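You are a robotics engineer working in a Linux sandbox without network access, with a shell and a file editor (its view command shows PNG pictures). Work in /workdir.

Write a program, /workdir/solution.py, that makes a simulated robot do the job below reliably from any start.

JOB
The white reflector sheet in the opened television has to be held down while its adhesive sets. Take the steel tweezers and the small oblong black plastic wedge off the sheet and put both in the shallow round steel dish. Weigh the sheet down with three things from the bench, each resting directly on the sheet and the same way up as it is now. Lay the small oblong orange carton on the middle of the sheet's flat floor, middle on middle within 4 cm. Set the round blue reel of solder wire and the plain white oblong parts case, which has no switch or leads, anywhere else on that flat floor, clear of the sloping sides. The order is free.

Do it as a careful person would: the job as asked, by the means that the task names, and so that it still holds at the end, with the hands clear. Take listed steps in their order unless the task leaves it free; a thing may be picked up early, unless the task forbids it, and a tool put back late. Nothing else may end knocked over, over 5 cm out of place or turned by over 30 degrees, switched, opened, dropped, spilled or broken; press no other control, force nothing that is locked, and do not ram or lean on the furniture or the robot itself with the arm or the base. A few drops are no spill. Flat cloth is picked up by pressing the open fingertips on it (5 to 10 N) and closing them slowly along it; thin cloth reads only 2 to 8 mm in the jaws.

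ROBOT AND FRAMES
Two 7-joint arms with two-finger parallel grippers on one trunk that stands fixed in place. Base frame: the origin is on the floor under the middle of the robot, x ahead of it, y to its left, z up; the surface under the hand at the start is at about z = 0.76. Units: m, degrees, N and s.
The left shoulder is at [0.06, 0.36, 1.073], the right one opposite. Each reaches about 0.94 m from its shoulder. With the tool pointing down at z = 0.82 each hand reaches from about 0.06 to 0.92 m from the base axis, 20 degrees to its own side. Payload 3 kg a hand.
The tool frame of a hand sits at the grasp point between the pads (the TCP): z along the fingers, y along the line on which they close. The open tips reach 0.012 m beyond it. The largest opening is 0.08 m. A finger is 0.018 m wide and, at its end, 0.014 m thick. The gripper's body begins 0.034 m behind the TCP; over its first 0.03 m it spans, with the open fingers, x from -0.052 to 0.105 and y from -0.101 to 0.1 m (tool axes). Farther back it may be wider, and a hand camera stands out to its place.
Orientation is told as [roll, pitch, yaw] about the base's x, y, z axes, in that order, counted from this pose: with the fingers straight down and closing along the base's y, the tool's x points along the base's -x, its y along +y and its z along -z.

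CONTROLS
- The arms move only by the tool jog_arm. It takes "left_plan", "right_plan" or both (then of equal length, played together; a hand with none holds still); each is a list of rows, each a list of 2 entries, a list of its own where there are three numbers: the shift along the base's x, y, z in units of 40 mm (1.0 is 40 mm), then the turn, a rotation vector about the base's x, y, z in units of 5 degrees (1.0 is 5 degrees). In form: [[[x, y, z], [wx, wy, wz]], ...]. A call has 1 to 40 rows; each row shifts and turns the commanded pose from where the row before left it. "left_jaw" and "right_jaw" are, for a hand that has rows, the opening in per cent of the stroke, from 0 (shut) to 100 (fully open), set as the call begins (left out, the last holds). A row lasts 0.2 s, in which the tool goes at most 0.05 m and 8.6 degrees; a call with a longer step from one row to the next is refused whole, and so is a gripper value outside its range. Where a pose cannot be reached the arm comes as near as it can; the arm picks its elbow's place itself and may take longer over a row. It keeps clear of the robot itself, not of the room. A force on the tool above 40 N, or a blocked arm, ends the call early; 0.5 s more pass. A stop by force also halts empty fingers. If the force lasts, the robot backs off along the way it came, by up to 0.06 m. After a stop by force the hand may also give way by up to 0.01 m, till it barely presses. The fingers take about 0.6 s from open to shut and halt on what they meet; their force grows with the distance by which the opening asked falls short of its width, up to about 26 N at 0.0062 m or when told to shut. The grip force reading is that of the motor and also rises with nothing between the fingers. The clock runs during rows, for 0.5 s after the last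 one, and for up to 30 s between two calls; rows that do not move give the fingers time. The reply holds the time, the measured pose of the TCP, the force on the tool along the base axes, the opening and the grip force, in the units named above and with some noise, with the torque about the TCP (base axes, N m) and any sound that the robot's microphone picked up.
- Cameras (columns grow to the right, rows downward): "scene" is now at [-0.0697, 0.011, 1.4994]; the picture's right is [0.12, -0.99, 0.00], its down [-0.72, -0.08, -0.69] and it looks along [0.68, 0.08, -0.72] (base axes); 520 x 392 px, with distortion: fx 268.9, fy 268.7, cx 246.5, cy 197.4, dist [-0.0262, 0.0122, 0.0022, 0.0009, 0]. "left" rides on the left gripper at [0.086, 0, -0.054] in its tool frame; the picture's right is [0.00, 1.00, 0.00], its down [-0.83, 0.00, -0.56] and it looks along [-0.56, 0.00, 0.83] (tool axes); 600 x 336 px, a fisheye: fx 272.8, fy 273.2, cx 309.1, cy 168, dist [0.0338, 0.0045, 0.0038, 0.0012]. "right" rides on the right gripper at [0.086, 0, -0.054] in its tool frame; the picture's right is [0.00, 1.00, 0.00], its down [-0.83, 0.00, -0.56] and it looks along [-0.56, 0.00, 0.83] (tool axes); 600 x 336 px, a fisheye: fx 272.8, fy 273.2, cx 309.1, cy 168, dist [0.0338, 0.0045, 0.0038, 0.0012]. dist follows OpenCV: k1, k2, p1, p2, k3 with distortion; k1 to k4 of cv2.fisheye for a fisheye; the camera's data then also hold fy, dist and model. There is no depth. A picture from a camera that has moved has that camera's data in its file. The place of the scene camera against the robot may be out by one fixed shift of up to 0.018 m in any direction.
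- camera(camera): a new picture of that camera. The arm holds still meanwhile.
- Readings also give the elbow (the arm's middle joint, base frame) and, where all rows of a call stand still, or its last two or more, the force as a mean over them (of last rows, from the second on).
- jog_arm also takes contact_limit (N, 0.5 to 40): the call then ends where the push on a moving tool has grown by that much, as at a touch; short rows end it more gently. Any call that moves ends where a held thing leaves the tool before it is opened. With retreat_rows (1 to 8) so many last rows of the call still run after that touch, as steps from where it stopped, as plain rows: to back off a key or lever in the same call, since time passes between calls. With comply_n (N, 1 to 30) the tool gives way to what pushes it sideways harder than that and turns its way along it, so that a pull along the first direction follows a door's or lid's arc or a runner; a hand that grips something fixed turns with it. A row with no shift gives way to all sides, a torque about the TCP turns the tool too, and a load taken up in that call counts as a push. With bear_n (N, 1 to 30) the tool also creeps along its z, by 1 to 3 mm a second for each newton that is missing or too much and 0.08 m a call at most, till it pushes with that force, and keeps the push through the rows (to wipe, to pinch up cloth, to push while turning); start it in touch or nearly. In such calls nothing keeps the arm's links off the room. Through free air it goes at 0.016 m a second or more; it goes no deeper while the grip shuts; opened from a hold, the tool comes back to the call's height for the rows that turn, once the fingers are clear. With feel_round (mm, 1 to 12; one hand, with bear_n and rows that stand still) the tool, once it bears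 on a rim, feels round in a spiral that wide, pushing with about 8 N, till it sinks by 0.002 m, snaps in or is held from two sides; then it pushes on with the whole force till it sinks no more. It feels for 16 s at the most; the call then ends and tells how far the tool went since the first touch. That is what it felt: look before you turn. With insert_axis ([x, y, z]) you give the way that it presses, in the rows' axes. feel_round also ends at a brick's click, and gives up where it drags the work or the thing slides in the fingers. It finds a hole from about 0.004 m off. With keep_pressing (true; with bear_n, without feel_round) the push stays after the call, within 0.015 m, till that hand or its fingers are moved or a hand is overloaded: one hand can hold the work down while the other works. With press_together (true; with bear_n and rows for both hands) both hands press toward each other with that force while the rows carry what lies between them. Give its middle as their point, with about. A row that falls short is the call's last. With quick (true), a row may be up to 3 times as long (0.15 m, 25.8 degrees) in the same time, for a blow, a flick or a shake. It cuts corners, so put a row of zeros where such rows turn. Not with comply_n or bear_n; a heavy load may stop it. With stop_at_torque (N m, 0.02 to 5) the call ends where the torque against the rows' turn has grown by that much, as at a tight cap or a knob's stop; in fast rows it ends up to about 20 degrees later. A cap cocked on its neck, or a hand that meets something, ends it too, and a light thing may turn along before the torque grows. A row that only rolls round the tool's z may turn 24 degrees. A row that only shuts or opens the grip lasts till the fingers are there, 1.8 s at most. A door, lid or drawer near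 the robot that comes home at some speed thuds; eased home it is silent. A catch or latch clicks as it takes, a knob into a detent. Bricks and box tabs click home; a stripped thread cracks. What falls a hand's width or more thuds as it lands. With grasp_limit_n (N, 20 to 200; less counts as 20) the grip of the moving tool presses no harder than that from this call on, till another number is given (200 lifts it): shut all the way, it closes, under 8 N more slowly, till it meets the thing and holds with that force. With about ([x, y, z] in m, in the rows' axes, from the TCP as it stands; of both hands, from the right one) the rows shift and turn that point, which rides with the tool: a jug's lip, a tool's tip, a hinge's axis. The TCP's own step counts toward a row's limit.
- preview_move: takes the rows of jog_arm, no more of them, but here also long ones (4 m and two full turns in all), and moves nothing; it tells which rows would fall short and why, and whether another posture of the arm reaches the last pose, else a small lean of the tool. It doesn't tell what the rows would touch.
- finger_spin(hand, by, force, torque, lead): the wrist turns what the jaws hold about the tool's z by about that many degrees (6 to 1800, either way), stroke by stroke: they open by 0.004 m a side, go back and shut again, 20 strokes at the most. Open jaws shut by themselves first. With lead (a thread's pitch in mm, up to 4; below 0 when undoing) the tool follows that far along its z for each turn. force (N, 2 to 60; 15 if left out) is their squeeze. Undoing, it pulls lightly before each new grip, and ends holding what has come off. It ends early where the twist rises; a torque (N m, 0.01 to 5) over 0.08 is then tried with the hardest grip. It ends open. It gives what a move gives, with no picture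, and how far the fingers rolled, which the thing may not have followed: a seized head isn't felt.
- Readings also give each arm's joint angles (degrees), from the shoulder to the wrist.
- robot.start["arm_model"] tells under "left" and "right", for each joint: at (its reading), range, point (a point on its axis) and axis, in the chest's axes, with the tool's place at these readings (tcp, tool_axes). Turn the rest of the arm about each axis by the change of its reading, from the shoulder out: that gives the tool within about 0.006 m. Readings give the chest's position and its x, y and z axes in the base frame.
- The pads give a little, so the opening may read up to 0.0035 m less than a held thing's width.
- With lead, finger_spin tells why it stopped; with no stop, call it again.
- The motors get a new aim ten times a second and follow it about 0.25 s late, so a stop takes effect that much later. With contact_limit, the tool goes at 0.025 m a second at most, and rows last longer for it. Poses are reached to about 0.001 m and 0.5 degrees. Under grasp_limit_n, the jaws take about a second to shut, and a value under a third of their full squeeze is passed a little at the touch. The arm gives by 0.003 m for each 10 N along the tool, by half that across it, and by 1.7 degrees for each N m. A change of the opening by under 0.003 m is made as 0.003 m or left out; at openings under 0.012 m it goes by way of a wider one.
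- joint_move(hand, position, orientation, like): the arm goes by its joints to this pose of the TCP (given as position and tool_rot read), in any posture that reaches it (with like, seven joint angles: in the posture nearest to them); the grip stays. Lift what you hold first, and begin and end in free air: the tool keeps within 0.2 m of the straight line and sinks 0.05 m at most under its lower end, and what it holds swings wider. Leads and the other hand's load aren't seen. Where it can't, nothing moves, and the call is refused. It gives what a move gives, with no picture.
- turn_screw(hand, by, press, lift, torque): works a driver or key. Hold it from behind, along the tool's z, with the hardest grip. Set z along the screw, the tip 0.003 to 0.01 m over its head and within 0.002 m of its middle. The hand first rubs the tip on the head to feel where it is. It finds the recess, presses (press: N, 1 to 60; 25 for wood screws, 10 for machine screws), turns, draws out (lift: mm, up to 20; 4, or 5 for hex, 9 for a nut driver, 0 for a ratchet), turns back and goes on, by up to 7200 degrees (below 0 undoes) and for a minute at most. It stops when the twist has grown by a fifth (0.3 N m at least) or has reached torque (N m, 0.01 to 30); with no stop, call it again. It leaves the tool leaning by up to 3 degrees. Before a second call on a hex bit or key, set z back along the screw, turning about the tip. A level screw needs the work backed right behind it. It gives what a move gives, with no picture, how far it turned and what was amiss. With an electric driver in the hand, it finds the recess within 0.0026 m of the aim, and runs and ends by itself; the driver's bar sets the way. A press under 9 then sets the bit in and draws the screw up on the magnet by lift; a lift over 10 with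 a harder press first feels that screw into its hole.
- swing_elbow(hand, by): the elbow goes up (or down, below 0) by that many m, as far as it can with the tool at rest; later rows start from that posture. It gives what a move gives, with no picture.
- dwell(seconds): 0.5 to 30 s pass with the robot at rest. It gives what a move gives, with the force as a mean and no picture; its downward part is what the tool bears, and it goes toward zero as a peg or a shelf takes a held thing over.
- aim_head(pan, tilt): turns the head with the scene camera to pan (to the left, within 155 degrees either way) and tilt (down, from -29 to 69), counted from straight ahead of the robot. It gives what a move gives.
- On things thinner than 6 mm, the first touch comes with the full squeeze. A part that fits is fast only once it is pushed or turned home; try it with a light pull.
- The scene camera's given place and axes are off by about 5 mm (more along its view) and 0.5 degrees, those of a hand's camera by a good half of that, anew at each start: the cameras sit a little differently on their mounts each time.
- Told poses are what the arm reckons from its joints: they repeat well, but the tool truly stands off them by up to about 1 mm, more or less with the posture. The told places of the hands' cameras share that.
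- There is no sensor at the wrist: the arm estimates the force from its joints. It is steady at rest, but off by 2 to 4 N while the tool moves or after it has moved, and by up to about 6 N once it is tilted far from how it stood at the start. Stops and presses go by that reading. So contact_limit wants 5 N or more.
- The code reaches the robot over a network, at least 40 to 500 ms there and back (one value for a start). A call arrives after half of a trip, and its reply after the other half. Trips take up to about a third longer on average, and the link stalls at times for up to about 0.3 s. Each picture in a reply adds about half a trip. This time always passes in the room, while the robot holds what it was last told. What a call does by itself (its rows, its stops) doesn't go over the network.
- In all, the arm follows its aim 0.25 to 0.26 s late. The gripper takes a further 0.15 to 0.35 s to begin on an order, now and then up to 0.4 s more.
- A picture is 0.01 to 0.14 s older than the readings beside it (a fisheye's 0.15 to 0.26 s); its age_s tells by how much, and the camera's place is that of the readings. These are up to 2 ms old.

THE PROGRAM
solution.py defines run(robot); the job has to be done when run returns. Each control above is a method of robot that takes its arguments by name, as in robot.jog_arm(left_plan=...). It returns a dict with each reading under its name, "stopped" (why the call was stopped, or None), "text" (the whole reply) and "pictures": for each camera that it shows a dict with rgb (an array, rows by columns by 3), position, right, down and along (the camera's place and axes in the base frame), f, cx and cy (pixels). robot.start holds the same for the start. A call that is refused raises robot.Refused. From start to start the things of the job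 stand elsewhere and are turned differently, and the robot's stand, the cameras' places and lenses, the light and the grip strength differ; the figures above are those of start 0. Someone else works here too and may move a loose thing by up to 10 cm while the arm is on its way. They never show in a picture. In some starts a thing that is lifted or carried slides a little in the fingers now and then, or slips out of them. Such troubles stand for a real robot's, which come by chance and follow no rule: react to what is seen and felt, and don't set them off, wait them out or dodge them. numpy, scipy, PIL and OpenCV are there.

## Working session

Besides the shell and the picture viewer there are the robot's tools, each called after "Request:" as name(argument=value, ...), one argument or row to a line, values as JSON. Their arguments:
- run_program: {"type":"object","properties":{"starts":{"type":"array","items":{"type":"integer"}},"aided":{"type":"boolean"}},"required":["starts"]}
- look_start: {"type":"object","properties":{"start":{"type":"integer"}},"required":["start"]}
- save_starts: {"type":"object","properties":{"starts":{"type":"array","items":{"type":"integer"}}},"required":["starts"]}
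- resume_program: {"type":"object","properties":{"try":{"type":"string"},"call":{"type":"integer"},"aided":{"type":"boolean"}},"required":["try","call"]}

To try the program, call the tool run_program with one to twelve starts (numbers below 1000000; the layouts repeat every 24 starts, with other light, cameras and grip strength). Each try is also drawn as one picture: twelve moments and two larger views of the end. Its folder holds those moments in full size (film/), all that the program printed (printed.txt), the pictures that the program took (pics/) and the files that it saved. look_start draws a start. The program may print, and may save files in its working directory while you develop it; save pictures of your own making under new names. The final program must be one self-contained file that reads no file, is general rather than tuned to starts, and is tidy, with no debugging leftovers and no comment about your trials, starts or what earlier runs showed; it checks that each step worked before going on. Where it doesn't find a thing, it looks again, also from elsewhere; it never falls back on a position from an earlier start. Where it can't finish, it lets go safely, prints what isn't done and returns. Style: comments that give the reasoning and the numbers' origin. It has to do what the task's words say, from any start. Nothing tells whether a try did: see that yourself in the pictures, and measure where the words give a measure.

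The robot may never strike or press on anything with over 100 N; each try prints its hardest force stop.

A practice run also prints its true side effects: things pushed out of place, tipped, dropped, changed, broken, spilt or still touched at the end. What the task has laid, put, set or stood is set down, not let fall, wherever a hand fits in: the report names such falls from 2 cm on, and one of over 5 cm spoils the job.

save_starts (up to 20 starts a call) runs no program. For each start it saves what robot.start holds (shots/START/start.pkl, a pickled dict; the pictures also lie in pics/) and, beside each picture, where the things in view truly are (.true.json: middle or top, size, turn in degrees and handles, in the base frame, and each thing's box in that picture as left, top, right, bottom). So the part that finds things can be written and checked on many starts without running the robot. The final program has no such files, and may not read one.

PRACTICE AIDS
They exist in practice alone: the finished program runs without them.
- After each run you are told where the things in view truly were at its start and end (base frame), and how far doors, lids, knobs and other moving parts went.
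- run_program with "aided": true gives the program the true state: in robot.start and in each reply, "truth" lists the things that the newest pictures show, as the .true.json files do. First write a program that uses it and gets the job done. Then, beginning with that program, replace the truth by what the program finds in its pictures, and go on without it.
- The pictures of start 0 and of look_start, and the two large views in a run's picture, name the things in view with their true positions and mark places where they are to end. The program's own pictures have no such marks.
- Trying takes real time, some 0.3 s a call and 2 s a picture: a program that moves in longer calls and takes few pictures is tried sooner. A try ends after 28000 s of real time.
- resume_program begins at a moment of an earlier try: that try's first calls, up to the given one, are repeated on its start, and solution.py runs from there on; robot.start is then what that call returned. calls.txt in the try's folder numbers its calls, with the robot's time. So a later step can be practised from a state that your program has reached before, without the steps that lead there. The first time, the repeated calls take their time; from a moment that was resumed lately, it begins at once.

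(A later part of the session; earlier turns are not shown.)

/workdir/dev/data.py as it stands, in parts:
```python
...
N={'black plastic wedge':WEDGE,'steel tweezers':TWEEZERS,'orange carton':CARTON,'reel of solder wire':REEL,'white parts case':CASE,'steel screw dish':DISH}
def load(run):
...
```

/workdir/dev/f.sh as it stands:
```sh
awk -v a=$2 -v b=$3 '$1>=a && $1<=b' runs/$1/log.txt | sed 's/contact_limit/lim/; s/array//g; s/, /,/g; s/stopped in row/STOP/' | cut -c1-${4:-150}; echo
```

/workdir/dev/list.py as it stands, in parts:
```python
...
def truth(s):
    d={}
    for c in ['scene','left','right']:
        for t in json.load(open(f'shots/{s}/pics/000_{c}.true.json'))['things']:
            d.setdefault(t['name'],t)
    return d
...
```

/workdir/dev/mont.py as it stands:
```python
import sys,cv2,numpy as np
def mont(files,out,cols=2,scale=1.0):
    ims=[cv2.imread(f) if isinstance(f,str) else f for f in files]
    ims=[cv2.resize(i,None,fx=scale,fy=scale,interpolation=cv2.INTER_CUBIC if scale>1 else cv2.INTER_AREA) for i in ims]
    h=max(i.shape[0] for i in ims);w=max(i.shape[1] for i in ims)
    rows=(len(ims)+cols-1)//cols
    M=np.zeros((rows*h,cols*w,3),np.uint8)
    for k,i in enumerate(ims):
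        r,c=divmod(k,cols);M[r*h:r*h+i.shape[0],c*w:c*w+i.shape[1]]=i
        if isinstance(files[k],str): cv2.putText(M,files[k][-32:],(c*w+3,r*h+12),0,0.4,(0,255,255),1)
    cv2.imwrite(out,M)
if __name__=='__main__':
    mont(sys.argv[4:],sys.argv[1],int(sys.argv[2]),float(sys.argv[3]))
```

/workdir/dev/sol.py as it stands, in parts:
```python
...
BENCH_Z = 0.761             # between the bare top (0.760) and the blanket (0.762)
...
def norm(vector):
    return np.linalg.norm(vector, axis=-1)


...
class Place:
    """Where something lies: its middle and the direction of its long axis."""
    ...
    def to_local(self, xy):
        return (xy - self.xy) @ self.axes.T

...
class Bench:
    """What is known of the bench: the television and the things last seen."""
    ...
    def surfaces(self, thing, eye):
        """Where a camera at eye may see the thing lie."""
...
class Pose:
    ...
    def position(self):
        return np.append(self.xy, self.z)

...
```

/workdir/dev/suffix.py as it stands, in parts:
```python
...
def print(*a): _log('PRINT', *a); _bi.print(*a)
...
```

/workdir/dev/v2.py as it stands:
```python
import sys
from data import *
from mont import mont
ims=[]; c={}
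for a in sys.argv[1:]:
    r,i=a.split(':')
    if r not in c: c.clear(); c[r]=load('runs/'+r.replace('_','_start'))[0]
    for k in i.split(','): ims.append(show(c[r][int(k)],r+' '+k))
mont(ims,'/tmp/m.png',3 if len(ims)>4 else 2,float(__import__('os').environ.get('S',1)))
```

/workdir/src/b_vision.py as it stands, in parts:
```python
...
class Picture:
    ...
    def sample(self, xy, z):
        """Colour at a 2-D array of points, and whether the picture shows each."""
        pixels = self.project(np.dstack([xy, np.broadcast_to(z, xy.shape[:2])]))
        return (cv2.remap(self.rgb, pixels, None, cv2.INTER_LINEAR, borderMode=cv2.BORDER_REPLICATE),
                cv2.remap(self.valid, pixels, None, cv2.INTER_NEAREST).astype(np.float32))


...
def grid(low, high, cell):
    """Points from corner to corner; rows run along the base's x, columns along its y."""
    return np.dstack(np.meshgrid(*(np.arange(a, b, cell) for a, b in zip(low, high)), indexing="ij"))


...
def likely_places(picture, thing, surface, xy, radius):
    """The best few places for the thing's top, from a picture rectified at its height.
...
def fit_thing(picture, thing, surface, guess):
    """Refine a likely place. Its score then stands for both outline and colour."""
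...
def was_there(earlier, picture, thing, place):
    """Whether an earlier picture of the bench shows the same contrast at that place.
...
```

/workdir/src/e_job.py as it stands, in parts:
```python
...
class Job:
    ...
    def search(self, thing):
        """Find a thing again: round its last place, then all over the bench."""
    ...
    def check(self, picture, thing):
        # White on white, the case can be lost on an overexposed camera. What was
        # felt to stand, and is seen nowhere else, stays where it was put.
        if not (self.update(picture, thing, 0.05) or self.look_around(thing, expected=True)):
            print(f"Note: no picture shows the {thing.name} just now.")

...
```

View /workdir/runs/017_start63/film.png

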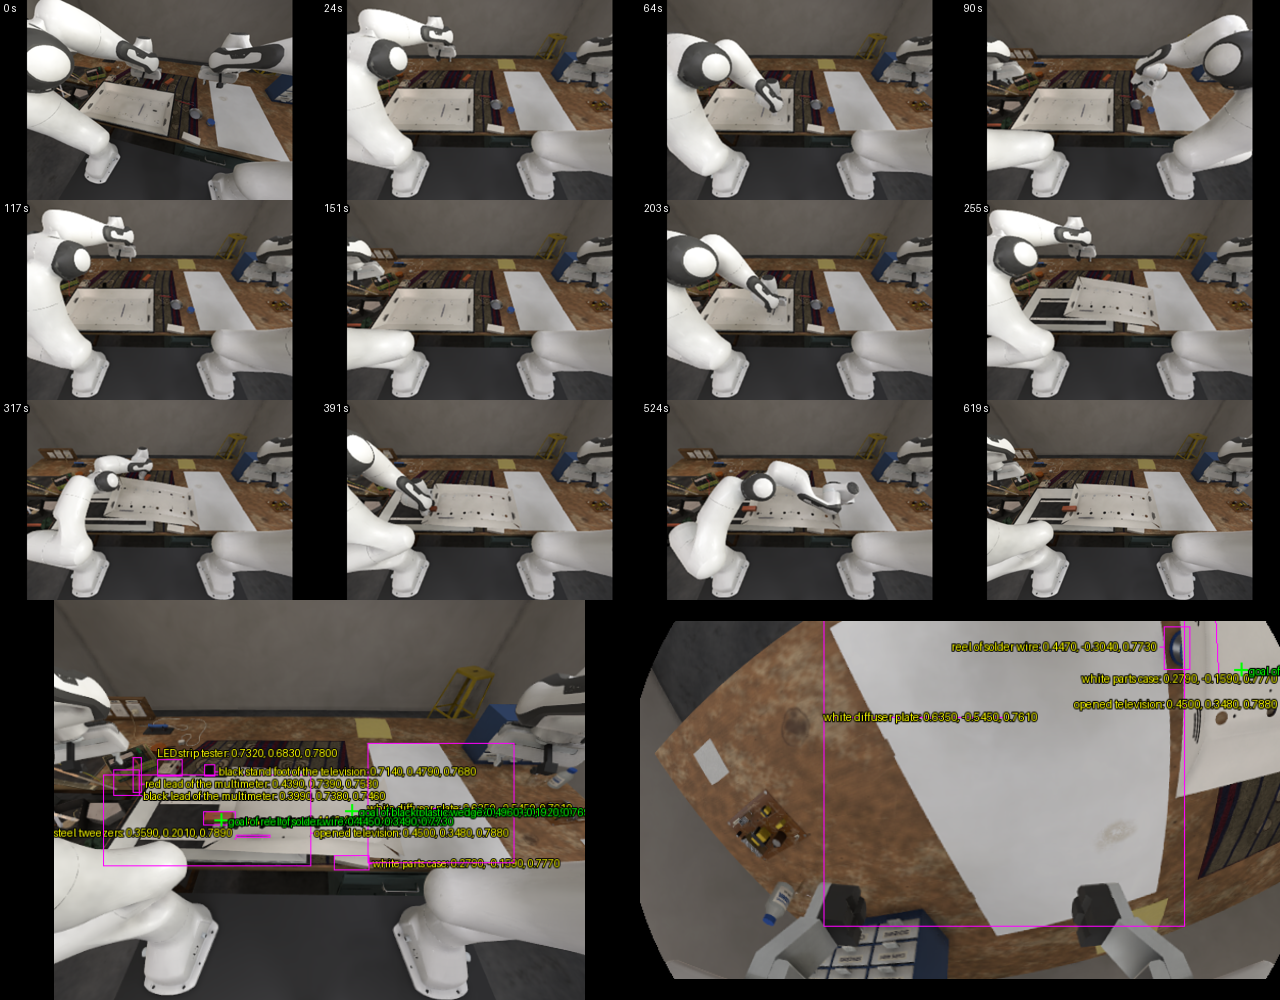

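```bash
cd /workdir && sh dev/f.sh 017_start63 200 235 125 | sed 's/q \[.*//'; cat > dev/picks.py <<'E'
import sys,re,numpy as np
for n in ('wedge','tweezers'):
  out=[]
  for d in sys.argv[1:]:
    L=open(d+'/log.txt').read().split('\n')
    for i,l in enumerate(L):
        if 'PICK' in l and n in l:
            j=next((k for k in range(i,i+6) if "_jaw': 0.0" in L[k]),None)
            if j is None: continue
            g=lambda l:(eval(re.search(r'\} (\[[^]]*\])',l)[1])[2],eval(re.search(r'F (\[[^]]*\])',l)[1])[2],float(re.search(r' w ([\d.]+)',l)[1]))
            a,b,c,e=g(L[j-2]) if 'jog' in L[j-2] else g(L[j-1]),g(L[j-1]),g(L[j]),g(L[j+1])
            out.append((round((c[0]-.784)*1000,1),d[5:8]+d[-2:],round(b[1]-a[1],1),round(c[1]-b[1],1),round(c[2]*1000,1),round(e[2]*1000,1)))
  print(n,len(out),*[' '.join(map(str,o))+';' for o in sorted(out)])
E
python3 dev/picks.py runs/01[2367]*
```

```text
 203.2   jog left 3 {'left_jaw': 37.5} [0.4521,0.1498,0.8157] [0.0,-0.1,-8.6] F [-1.1,-2.3,-1.2] w 0.0301 
 204.2   jog left 2 {} [0.4522,0.1498,0.8158] [0.0,-0.1,-8.6] F [-1.1,-2.1,-1.2] w 0.0301 
 204.2 FIND steel tweezers pic 26 r 0.13 [0.4572 0.149 ] 351 s=0.84 err=[ 1.2 -0. ] true ([0.456,0.149,0.774],-9.0,1) 1.2s
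 206.6   jog left 2 {'left_jaw': 37.5} [0.4534,0.1497,0.8156] [0.0,-0.1,-9.1] F [-1.3,-1.3,-0.2] w 0.0301 
 206.6    -> left Grip(pose=Pose(xy=([0.45329719,0.14962394]),z=0.7852,yaw=-8.974603174603203,lean=([ 0.,-0.])),opening=0.03,
 206.6 PICK left steel tweezers 
 208.4   jog left 6 {'lim': 10} [0.4535,0.1502,0.7911] [0.0,-0.1,-9.1] F [-0.3,-2.5,0.0] w 0.0301 
 210.6   jog left 8 {'lim': 7} [0.4535,0.1502,0.7857] [0.0,-0.1,-9.1] F [0.9,-1.2,-0.2] w 0.0301 
 212.6   jog left 5 {'left_jaw': 0.0} [0.4536,0.1502,0.7859] [0.0,-0.2,-9.1] F [0.6,-1.1,0.5] w 0.0085 
 214.0   jog left 4 {} [0.4526,0.1499,0.86] [0.0,0.0,-9.0] F [-1.7,-1.2,-1.9] w 0.0085 
 214.0 PUT left steel tweezers 
 214.0 CARRY left steel tweezers  
 217.8   jog left 14 {} [0.5128,-0.1948,0.8601] [0.1,-0.2,-10.0] F [0.9,-1.1,-2.1] w 0.0085 
 218.8   jog left 2 {} [0.5128,-0.1943,0.8602] [0.1,-0.2,-10.0] F [0.8,-1.2,-1.6] w 0.0085 
 218.8 FIND steel dish pic 27 r 0.13 none true ([0.496,-0.192,0.774],-169.0,0) 0.6s
 221.3   jog left 5 {} [0.5132,-0.1951,0.9598] [0.2,14.8,-10.1] F [-1.4,-0.6,-2.2] w 0.0085 
 222.3   jog left 2 {} [0.5135,-0.195,0.9604] [0.1,14.7,-10.1] F [-1.2,-0.6,-1.6] w 0.0085 
 222.3 FIND steel dish pic 28 r 0.2 none true ([0.496,-0.192,0.774],-169.0,0) 0.6s
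 227.4   jog left 17 {} [0.4439,0.1914,0.8603] [-0.2,0.0,-89.8] F [-0.4,-0.7,-0.2] w 0.0085 
 227.4    -> Berth(place=Place(xy=([0.44448257,0.18742565]),yaw=270.1728,score=0.0),pose=Pose(xy=([0.44447051,0.19142563]),z=
 228.4   jog left 2 {} [0.4442,0.1911,0.8459] [-0.2,0.0,-89.8] F [0.1,-0.6,0.1] w 0.0085 
 231.5   jog left 12 {'lim': 10} [0.444,0.1913,0.7919] [0.2,-0.2,-89.8] F [0.5,-0.4,1.4] w 0.0085 
 234.1   jog left 10 {'lim': 5} [0.4442,0.1907,0.7851] [0.3,-0.3,-89.8] F [-0.1,-1.1,2.6] w 0.0085 

wedge 34 0.3 01656 -0.7 0.0 8.6 8.6; 0.4 01356 0.7 0.0 8.3 8.3; 0.4 01660 1.1 1.0 8.9 8.6; 0.5 012t6 1.1 0.3 8.6 8.6; 0.6 01348 0.7 0.0 8.3 8.3; 0.6 01352 0.4 -0.3 8.8 8.8; 0.6 01355 3.1 -2.6 8.3 8.3; 0.6 01658 -0.8 -0.4 8.6 8.6; 0.7 01350 0.7 -0.1 8.3 8.3; 0.7 01654 0.0 0.4 8.3 8.3; 0.7 01766 0.4 -0.5 8.9 8.9; 0.7 01767 1.1 0.0 7.1 7.1; 0.9 01212 0.9 -0.1 8.4 8.4; 1.1 01351 0.1 0.0 7.5 7.5; 1.1 01661 -0.6 0.0 8.4 8.4; 1.2 01653 0.6 0.2 8.6 8.6; 1.2 01765 -0.5 -0.7 8.3 8.3; 1.2 01765 -0.3 -0.1 8.3 8.3; 1.3 01352 0.0 0.5 8.8 8.8; 1.4 01349 -0.8 0.0 8.8 8.8; 1.4 01358 0.3 -0.1 8.6 8.6; 1.5 01764 1.0 -0.1 7.4 7.4; 1.6 012t5 0.2 0.0 8.9 8.9; 1.6 01356 0.5 0.0 8.3 8.3; 1.6 01359 -0.1 -0.1 8.6 8.6; 1.6 01652 2.0 -0.1 8.4 8.4; 1.6 01655 0.9 0.0 8.3 8.3; 1.7 01356 -1.2 0.0 8.3 8.3; 1.7 01357 -0.2 0.0 7.2 7.2; 1.9 01762 0.0 0.1 8.6 8.6; 1.9 01763 -1.2 0.0 8.3 8.3; 2.1 01766 0.4 -0.1 8.9 8.9; 2.3 01764 -0.8 -0.5 7.1 7.1; 2.4 01767 -0.3 0.0 7.1 7.1;
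tweezers 30 0.1 012t6 2.6 0.5 9.0 9.0; 0.1 01656 -0.6 0.2 8.9 8.9; 0.4 01359 0.2 0.1 9.0 9.0; 0.4 01766 -2.0 -0.4 8.9 8.9; 0.5 01351 2.7 -1.3 9.0 9.0; 0.5 01766 1.7 -0.2 8.9 8.9; 0.5 01767 0.8 -1.3 8.8 8.8; 0.6 01655 2.1 -0.9 8.8 8.8; 0.7 01762 0.0 0.3 8.6 8.6; 0.8 01348 1.1 0.1 8.8 8.8; 0.8 01350 0.5 -0.4 9.0 9.0; 0.9 01349 0.4 -0.1 9.2 9.2; 0.9 01653 2.4 -0.4 9.1 9.1; 0.9 01660 0.2 -0.6 9.1 9.1; 1.0 01652 -0.2 0.1 8.8 8.8; 1.0 01763 0.3 0.2 8.5 8.5; 1.1 01355 -1.0 0.1 8.7 8.7; 1.1 01357 1.1 -0.1 8.4 8.4; 1.1 01661 1.6 0.0 8.7 8.7; 1.2 01762 -0.8 0.0 8.6 8.6; 1.2 01765 0.1 0.1 8.6 8.6; 1.3 01212 -1.3 0.0 8.7 8.7; 1.3 01654 -1.1 0.8 8.5 8.5; 1.5 01358 0.4 0.0 8.9 8.9; 1.5 01658 0.2 0.0 8.9 8.9; 1.5 01767 0.4 0.0 8.7 8.7; 1.8 01764 1.5 0.0 8.7 8.7; 1.9 01763 -0.2 0.7 8.5 8.5; 2.0 012t5 0.0 0.0 8.9 8.9; 7.0 01764 -1.1 3.1 9.1 9.1;
```

```bash
cd /workdir && python3 dev/v2.py 017_63:26,27,28,29
```

```text
(no output)
```

View /tmp/m.png

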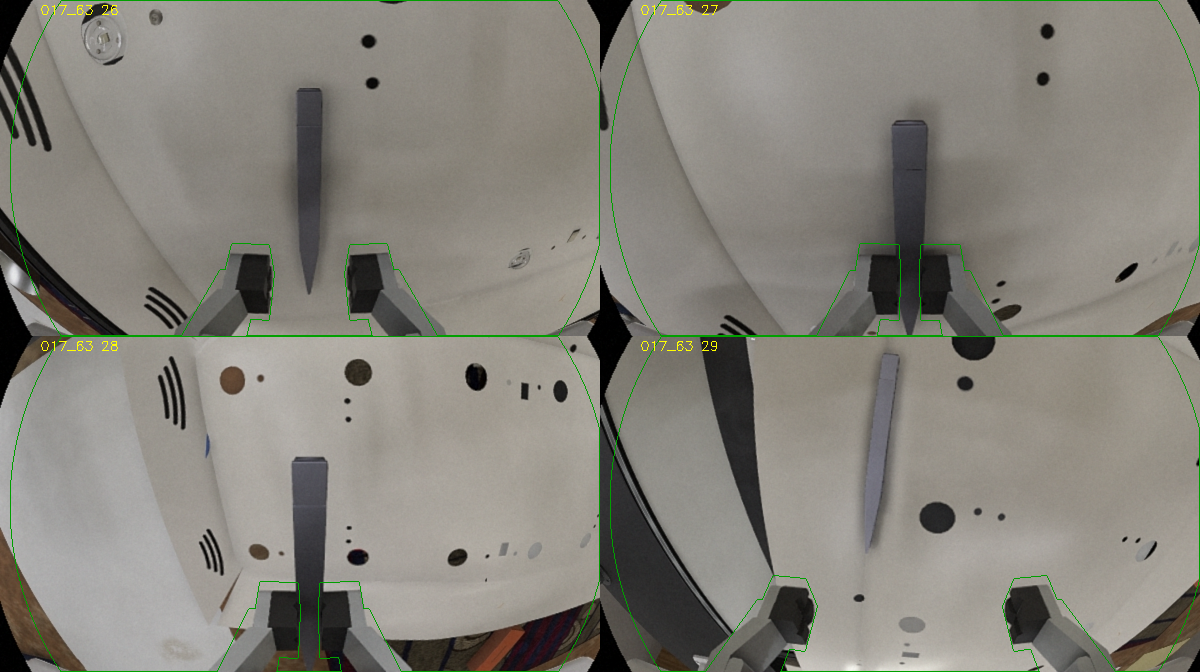

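```bash
cd /workdir
python3 dev/v2.py 017_62:7,8,37,54 017_63:7,9
```

```text
(no output)
```

View /tmp/m.png

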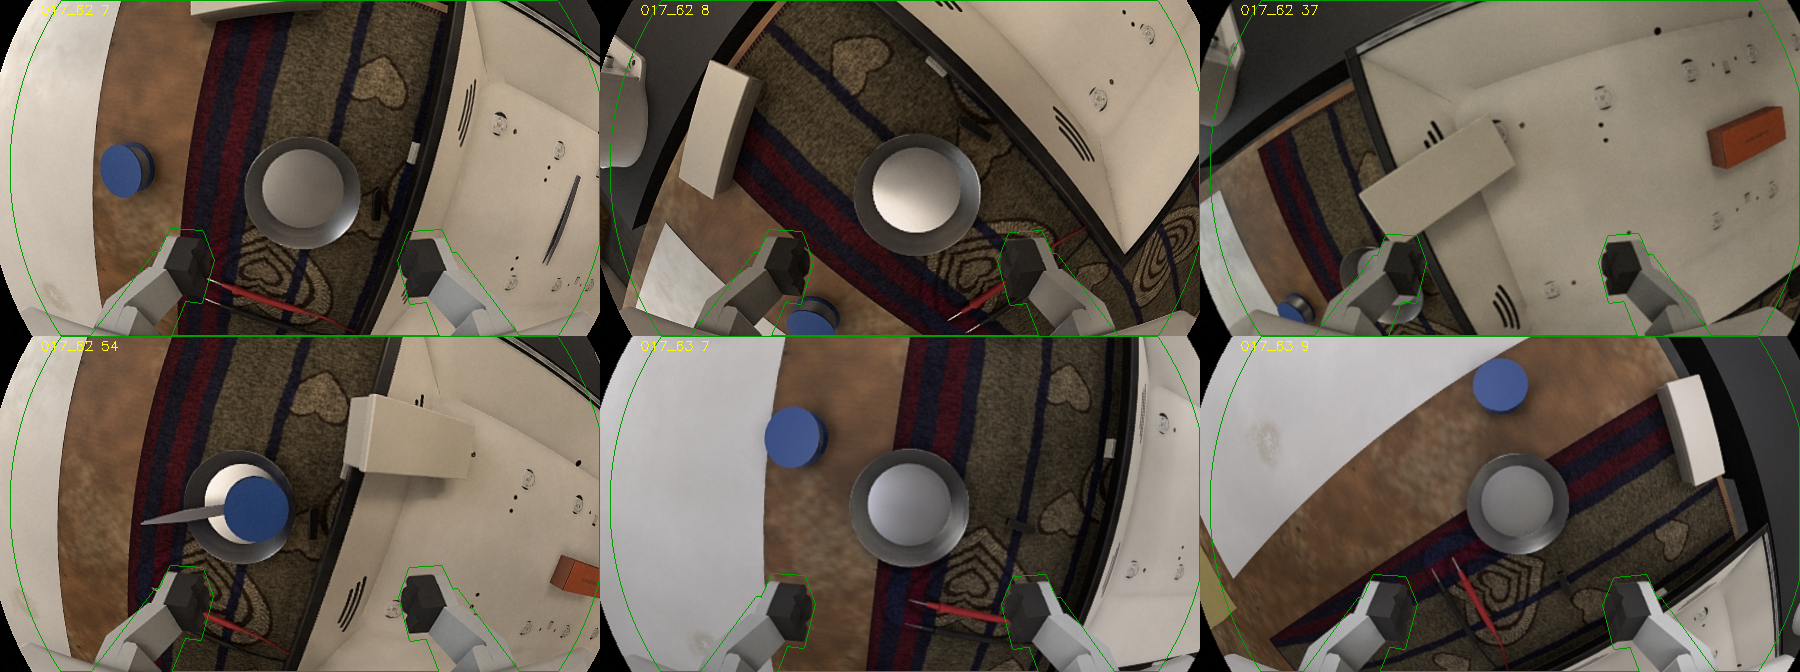

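```bash
cd /workdir && cat > dev/t_at.py <<'E'
# fit started at the truth
from data import *
from mont import mont
np.set_printoptions(precision=2,suppress=True,linewidth=200)
ims=[]
for a in sys.argv[2:]:
    r,idx=a.split(':'); P,C=load('runs/'+r.replace('_','_start'))
    for c in C:
        if sys.argv[1] in c['thing'] and c['pic'] in map(int,idx.split(',')):
            q=P[c['pic']]; th=N[c['thing']]; b=Bench(Place(*c['sheet'])); b.at={N[k]:Place(*v) for k,v in c['at'].items()}; b.first_views=tuple(P[1:5])
            t=q.truth[c['thing']]; g=Place(np.array(t['centre'][:2]),t['yaw']); s=b.surfaces(th,q.position)[0]
            f=fit_thing(q,th,s,g); L=likely_places(q,th,s,c['xy'],c['radius'])
            print(r,c['pic'],(f.xy-g.xy)*1000,np.array(f.dev[1:3]),f.dev[3],'holds',s.holds(f.xy),'was',[int(was_there(v,q,th,f)) for v in s.earlier],'rank',[i for i,p in enumerate(L) if norm(p.xy-g.xy)<.01],'%.2f'%L[-1].score)
            im=q.sample(grid(g.xy-.05,g.xy+.05,.0005),.765)[0]; ims.append(np.clip(im[...,::-1]*700,0,255).astype('u1')[:200,:200])
    for v in P[1],P[3]: ims.append(np.clip(v.sample(grid(g.xy-.05,g.xy+.05,.0005),.762)[0][...,::-1]*700,0,255).astype('u1')[:200,:200])
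mont(ims,'/tmp/m.png',6,1)
E
python3 dev/t_at.py wedge 017_62:7,8,9,10 017_63:7,8,9,10; python3 -c "
import pickle; d=pickle.load(open('runs/017_start62/finds.pkl','rb')); print(d['pics'][37]['truth']['white parts case'])"
```

```text
017_62 7 [-0.04 -2.76] [0.55 1.  ] [0.06 0.05 0.04] holds True was [0, 0, 1, 1] rank [7] 0.48
017_62 8 [-0.77  2.4 ] [0.51 1.  ] [0.08 0.07 0.06] holds True was [0, 1, 1, 1] rank [0] 0.47
017_62 9 [0.16 0.54] [0.39 1.  ] [0.03 0.03 0.02] holds True was [0, 1, 1, 1] rank [] 0.47
017_62 10 [-1.49  1.17] [0.43 1.  ] [0.07 0.07 0.06] holds True was [0, 1, 1, 1] rank [] 0.48
017_63 7 [ 0.5  -2.09] [0.46 0.  ] [0.14 0.14 0.13] holds True was [0, 0, 0, 0] rank [] 0.49
017_63 8 [-0.43 -1.79] [0.4  0.74] [0.17 0.17 0.16] holds True was [0, 0, 1, 0] rank [] 0.49
017_63 9 [-0.34 -2.4 ] [0.34 0.  ] [0.14 0.14 0.13] holds True was [0, 0, 1, 0] rank [] 0.50
017_63 10 [ 0.19 -2.9 ] [0.41 0.37] [0.17 0.17 0.17] holds True was [0, 1, 0, 0] rank [] 0.49
{'name': 'white parts case', 'centre': [0.323, -0.018, 0.812], 'size': [0.118, 0.049, 0.029], 'yaw': 102.0, 'tilt': 26, 'foot_top_z': [0.771, 0.853], 't': 371.5}
```

View /tmp/m.png

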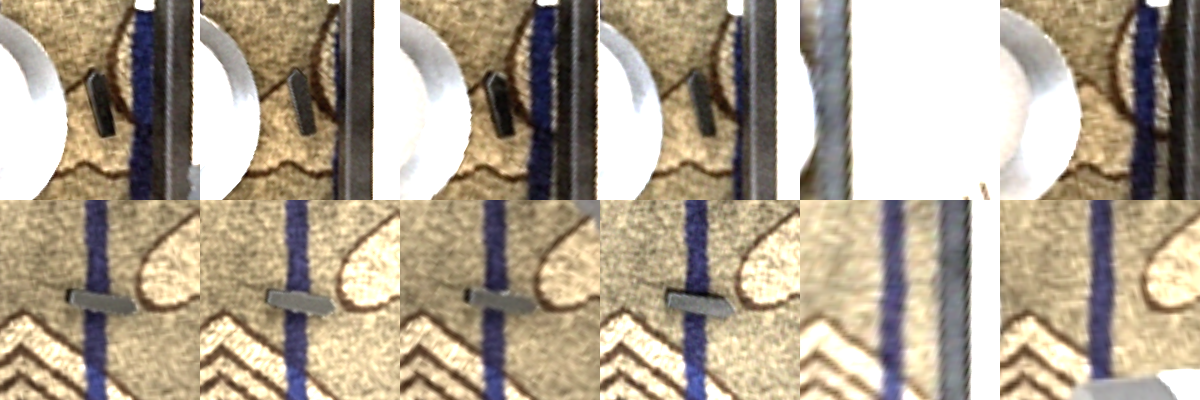

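```bash
cd /workdir && cat > /tmp/a.py <<'E'
import sys; sys.path.insert(0,'dev')
from data import *
from mont import mont
import time
def novelty(picture, earlier, points):
    now, then = (np.log(cv2.GaussianBlur(view.sample(points, BENCH_Z)[0], (0, 0), 1.5) + 0.03) for view in (picture, earlier))
    shade = cv2.medianBlur(np.clip(128 + 80 * (now - then), 0, 255).astype(np.uint8), 31) / 80 - 1.6
    shifts = product(range(-3, 4), repeat=2)
    def dist(d): return norm(d - 0.7 * d.mean(axis=2, keepdims=True))
    return np.min([dist(now - shade.astype('f4') - np.roll(then, shift, (0, 1))) for shift in shifts], axis=0)
ims=[]
for r in ('017_start62','017_start63'):
    P,C=load('runs/'+r)
    for i in (7,8,9,10):
        q=P[i]; t=q.truth['black plastic wedge']; xy=np.array(t['centre'][:2]); e=min(P[1:5],key=lambda v:norm(v.position[:2]-xy))
        pts=grid(xy-.15,xy+.1495,.001); t0=time.time(); n=novelty(q,e,pts); m=(np.abs(Place(xy,t['yaw']).to_local(pts))<[.012,.003]).all(axis=2)
        print(r,i,np.percentile(n[m],[25,50,75]).round(3),np.percentile(n,[50,75,90]).round(3),round(time.time()-t0,2))
        ims.append(cv2.cvtColor(np.clip(n*1500,0,255).astype('u1'),cv2.COLOR_GRAY2BGR))
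mont(ims,'/tmp/m.png',4,1)
E
python3 /tmp/a.py
```

```text
017_start62 7 [0.24  0.323 0.379] [0.011 0.031 0.096] 0.2
017_start62 8 [0.211 0.244 0.276] [0.012 0.036 0.129] 0.17
017_start62 9 [0.245 0.327 0.435] [0.011 0.028 0.07 ] 0.16
017_start62 10 [0.227 0.264 0.304] [0.012 0.037 0.108] 0.16
017_start63 7 [0.054 0.086 0.12 ] [0.088 0.219 0.383] 0.16
017_start63 8 [0.072 0.098 0.119] [0.08  0.209 0.364] 0.17
017_start63 9 [0.08  0.101 0.128] [0.079 0.199 0.363] 0.17
017_start63 10 [0.109 0.177 0.27 ] [0.082 0.219 0.389] 0.16
```

View /tmp/m.png

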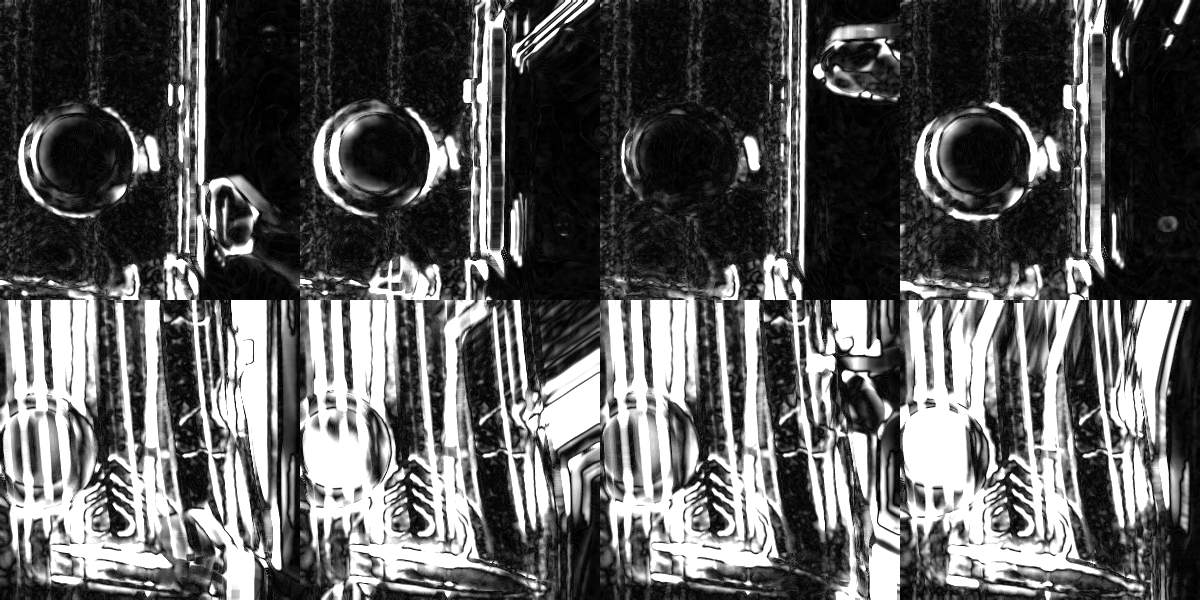

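```bash
cd /workdir && sed -i 's/e=min(P\[1:5\],key=lambda v:norm(v.position\[:2\]-xy))/e=P[3]/; s/for r in (.017_start62.,.017_start63.)/for r in ("017_start63",)/' /tmp/a.py && python3 /tmp/a.py
```

```text
017_start63 7 [0.043 0.052 0.113] [0.013 0.033 0.088] 0.28
017_start63 8 [0.042 0.054 0.124] [0.021 0.067 0.203] 0.24
017_start63 9 [0.044 0.055 0.115] [0.018 0.054 0.208] 0.22
017_start63 10 [0.079 0.158 0.191] [0.025 0.077 0.22 ] 0.22
```

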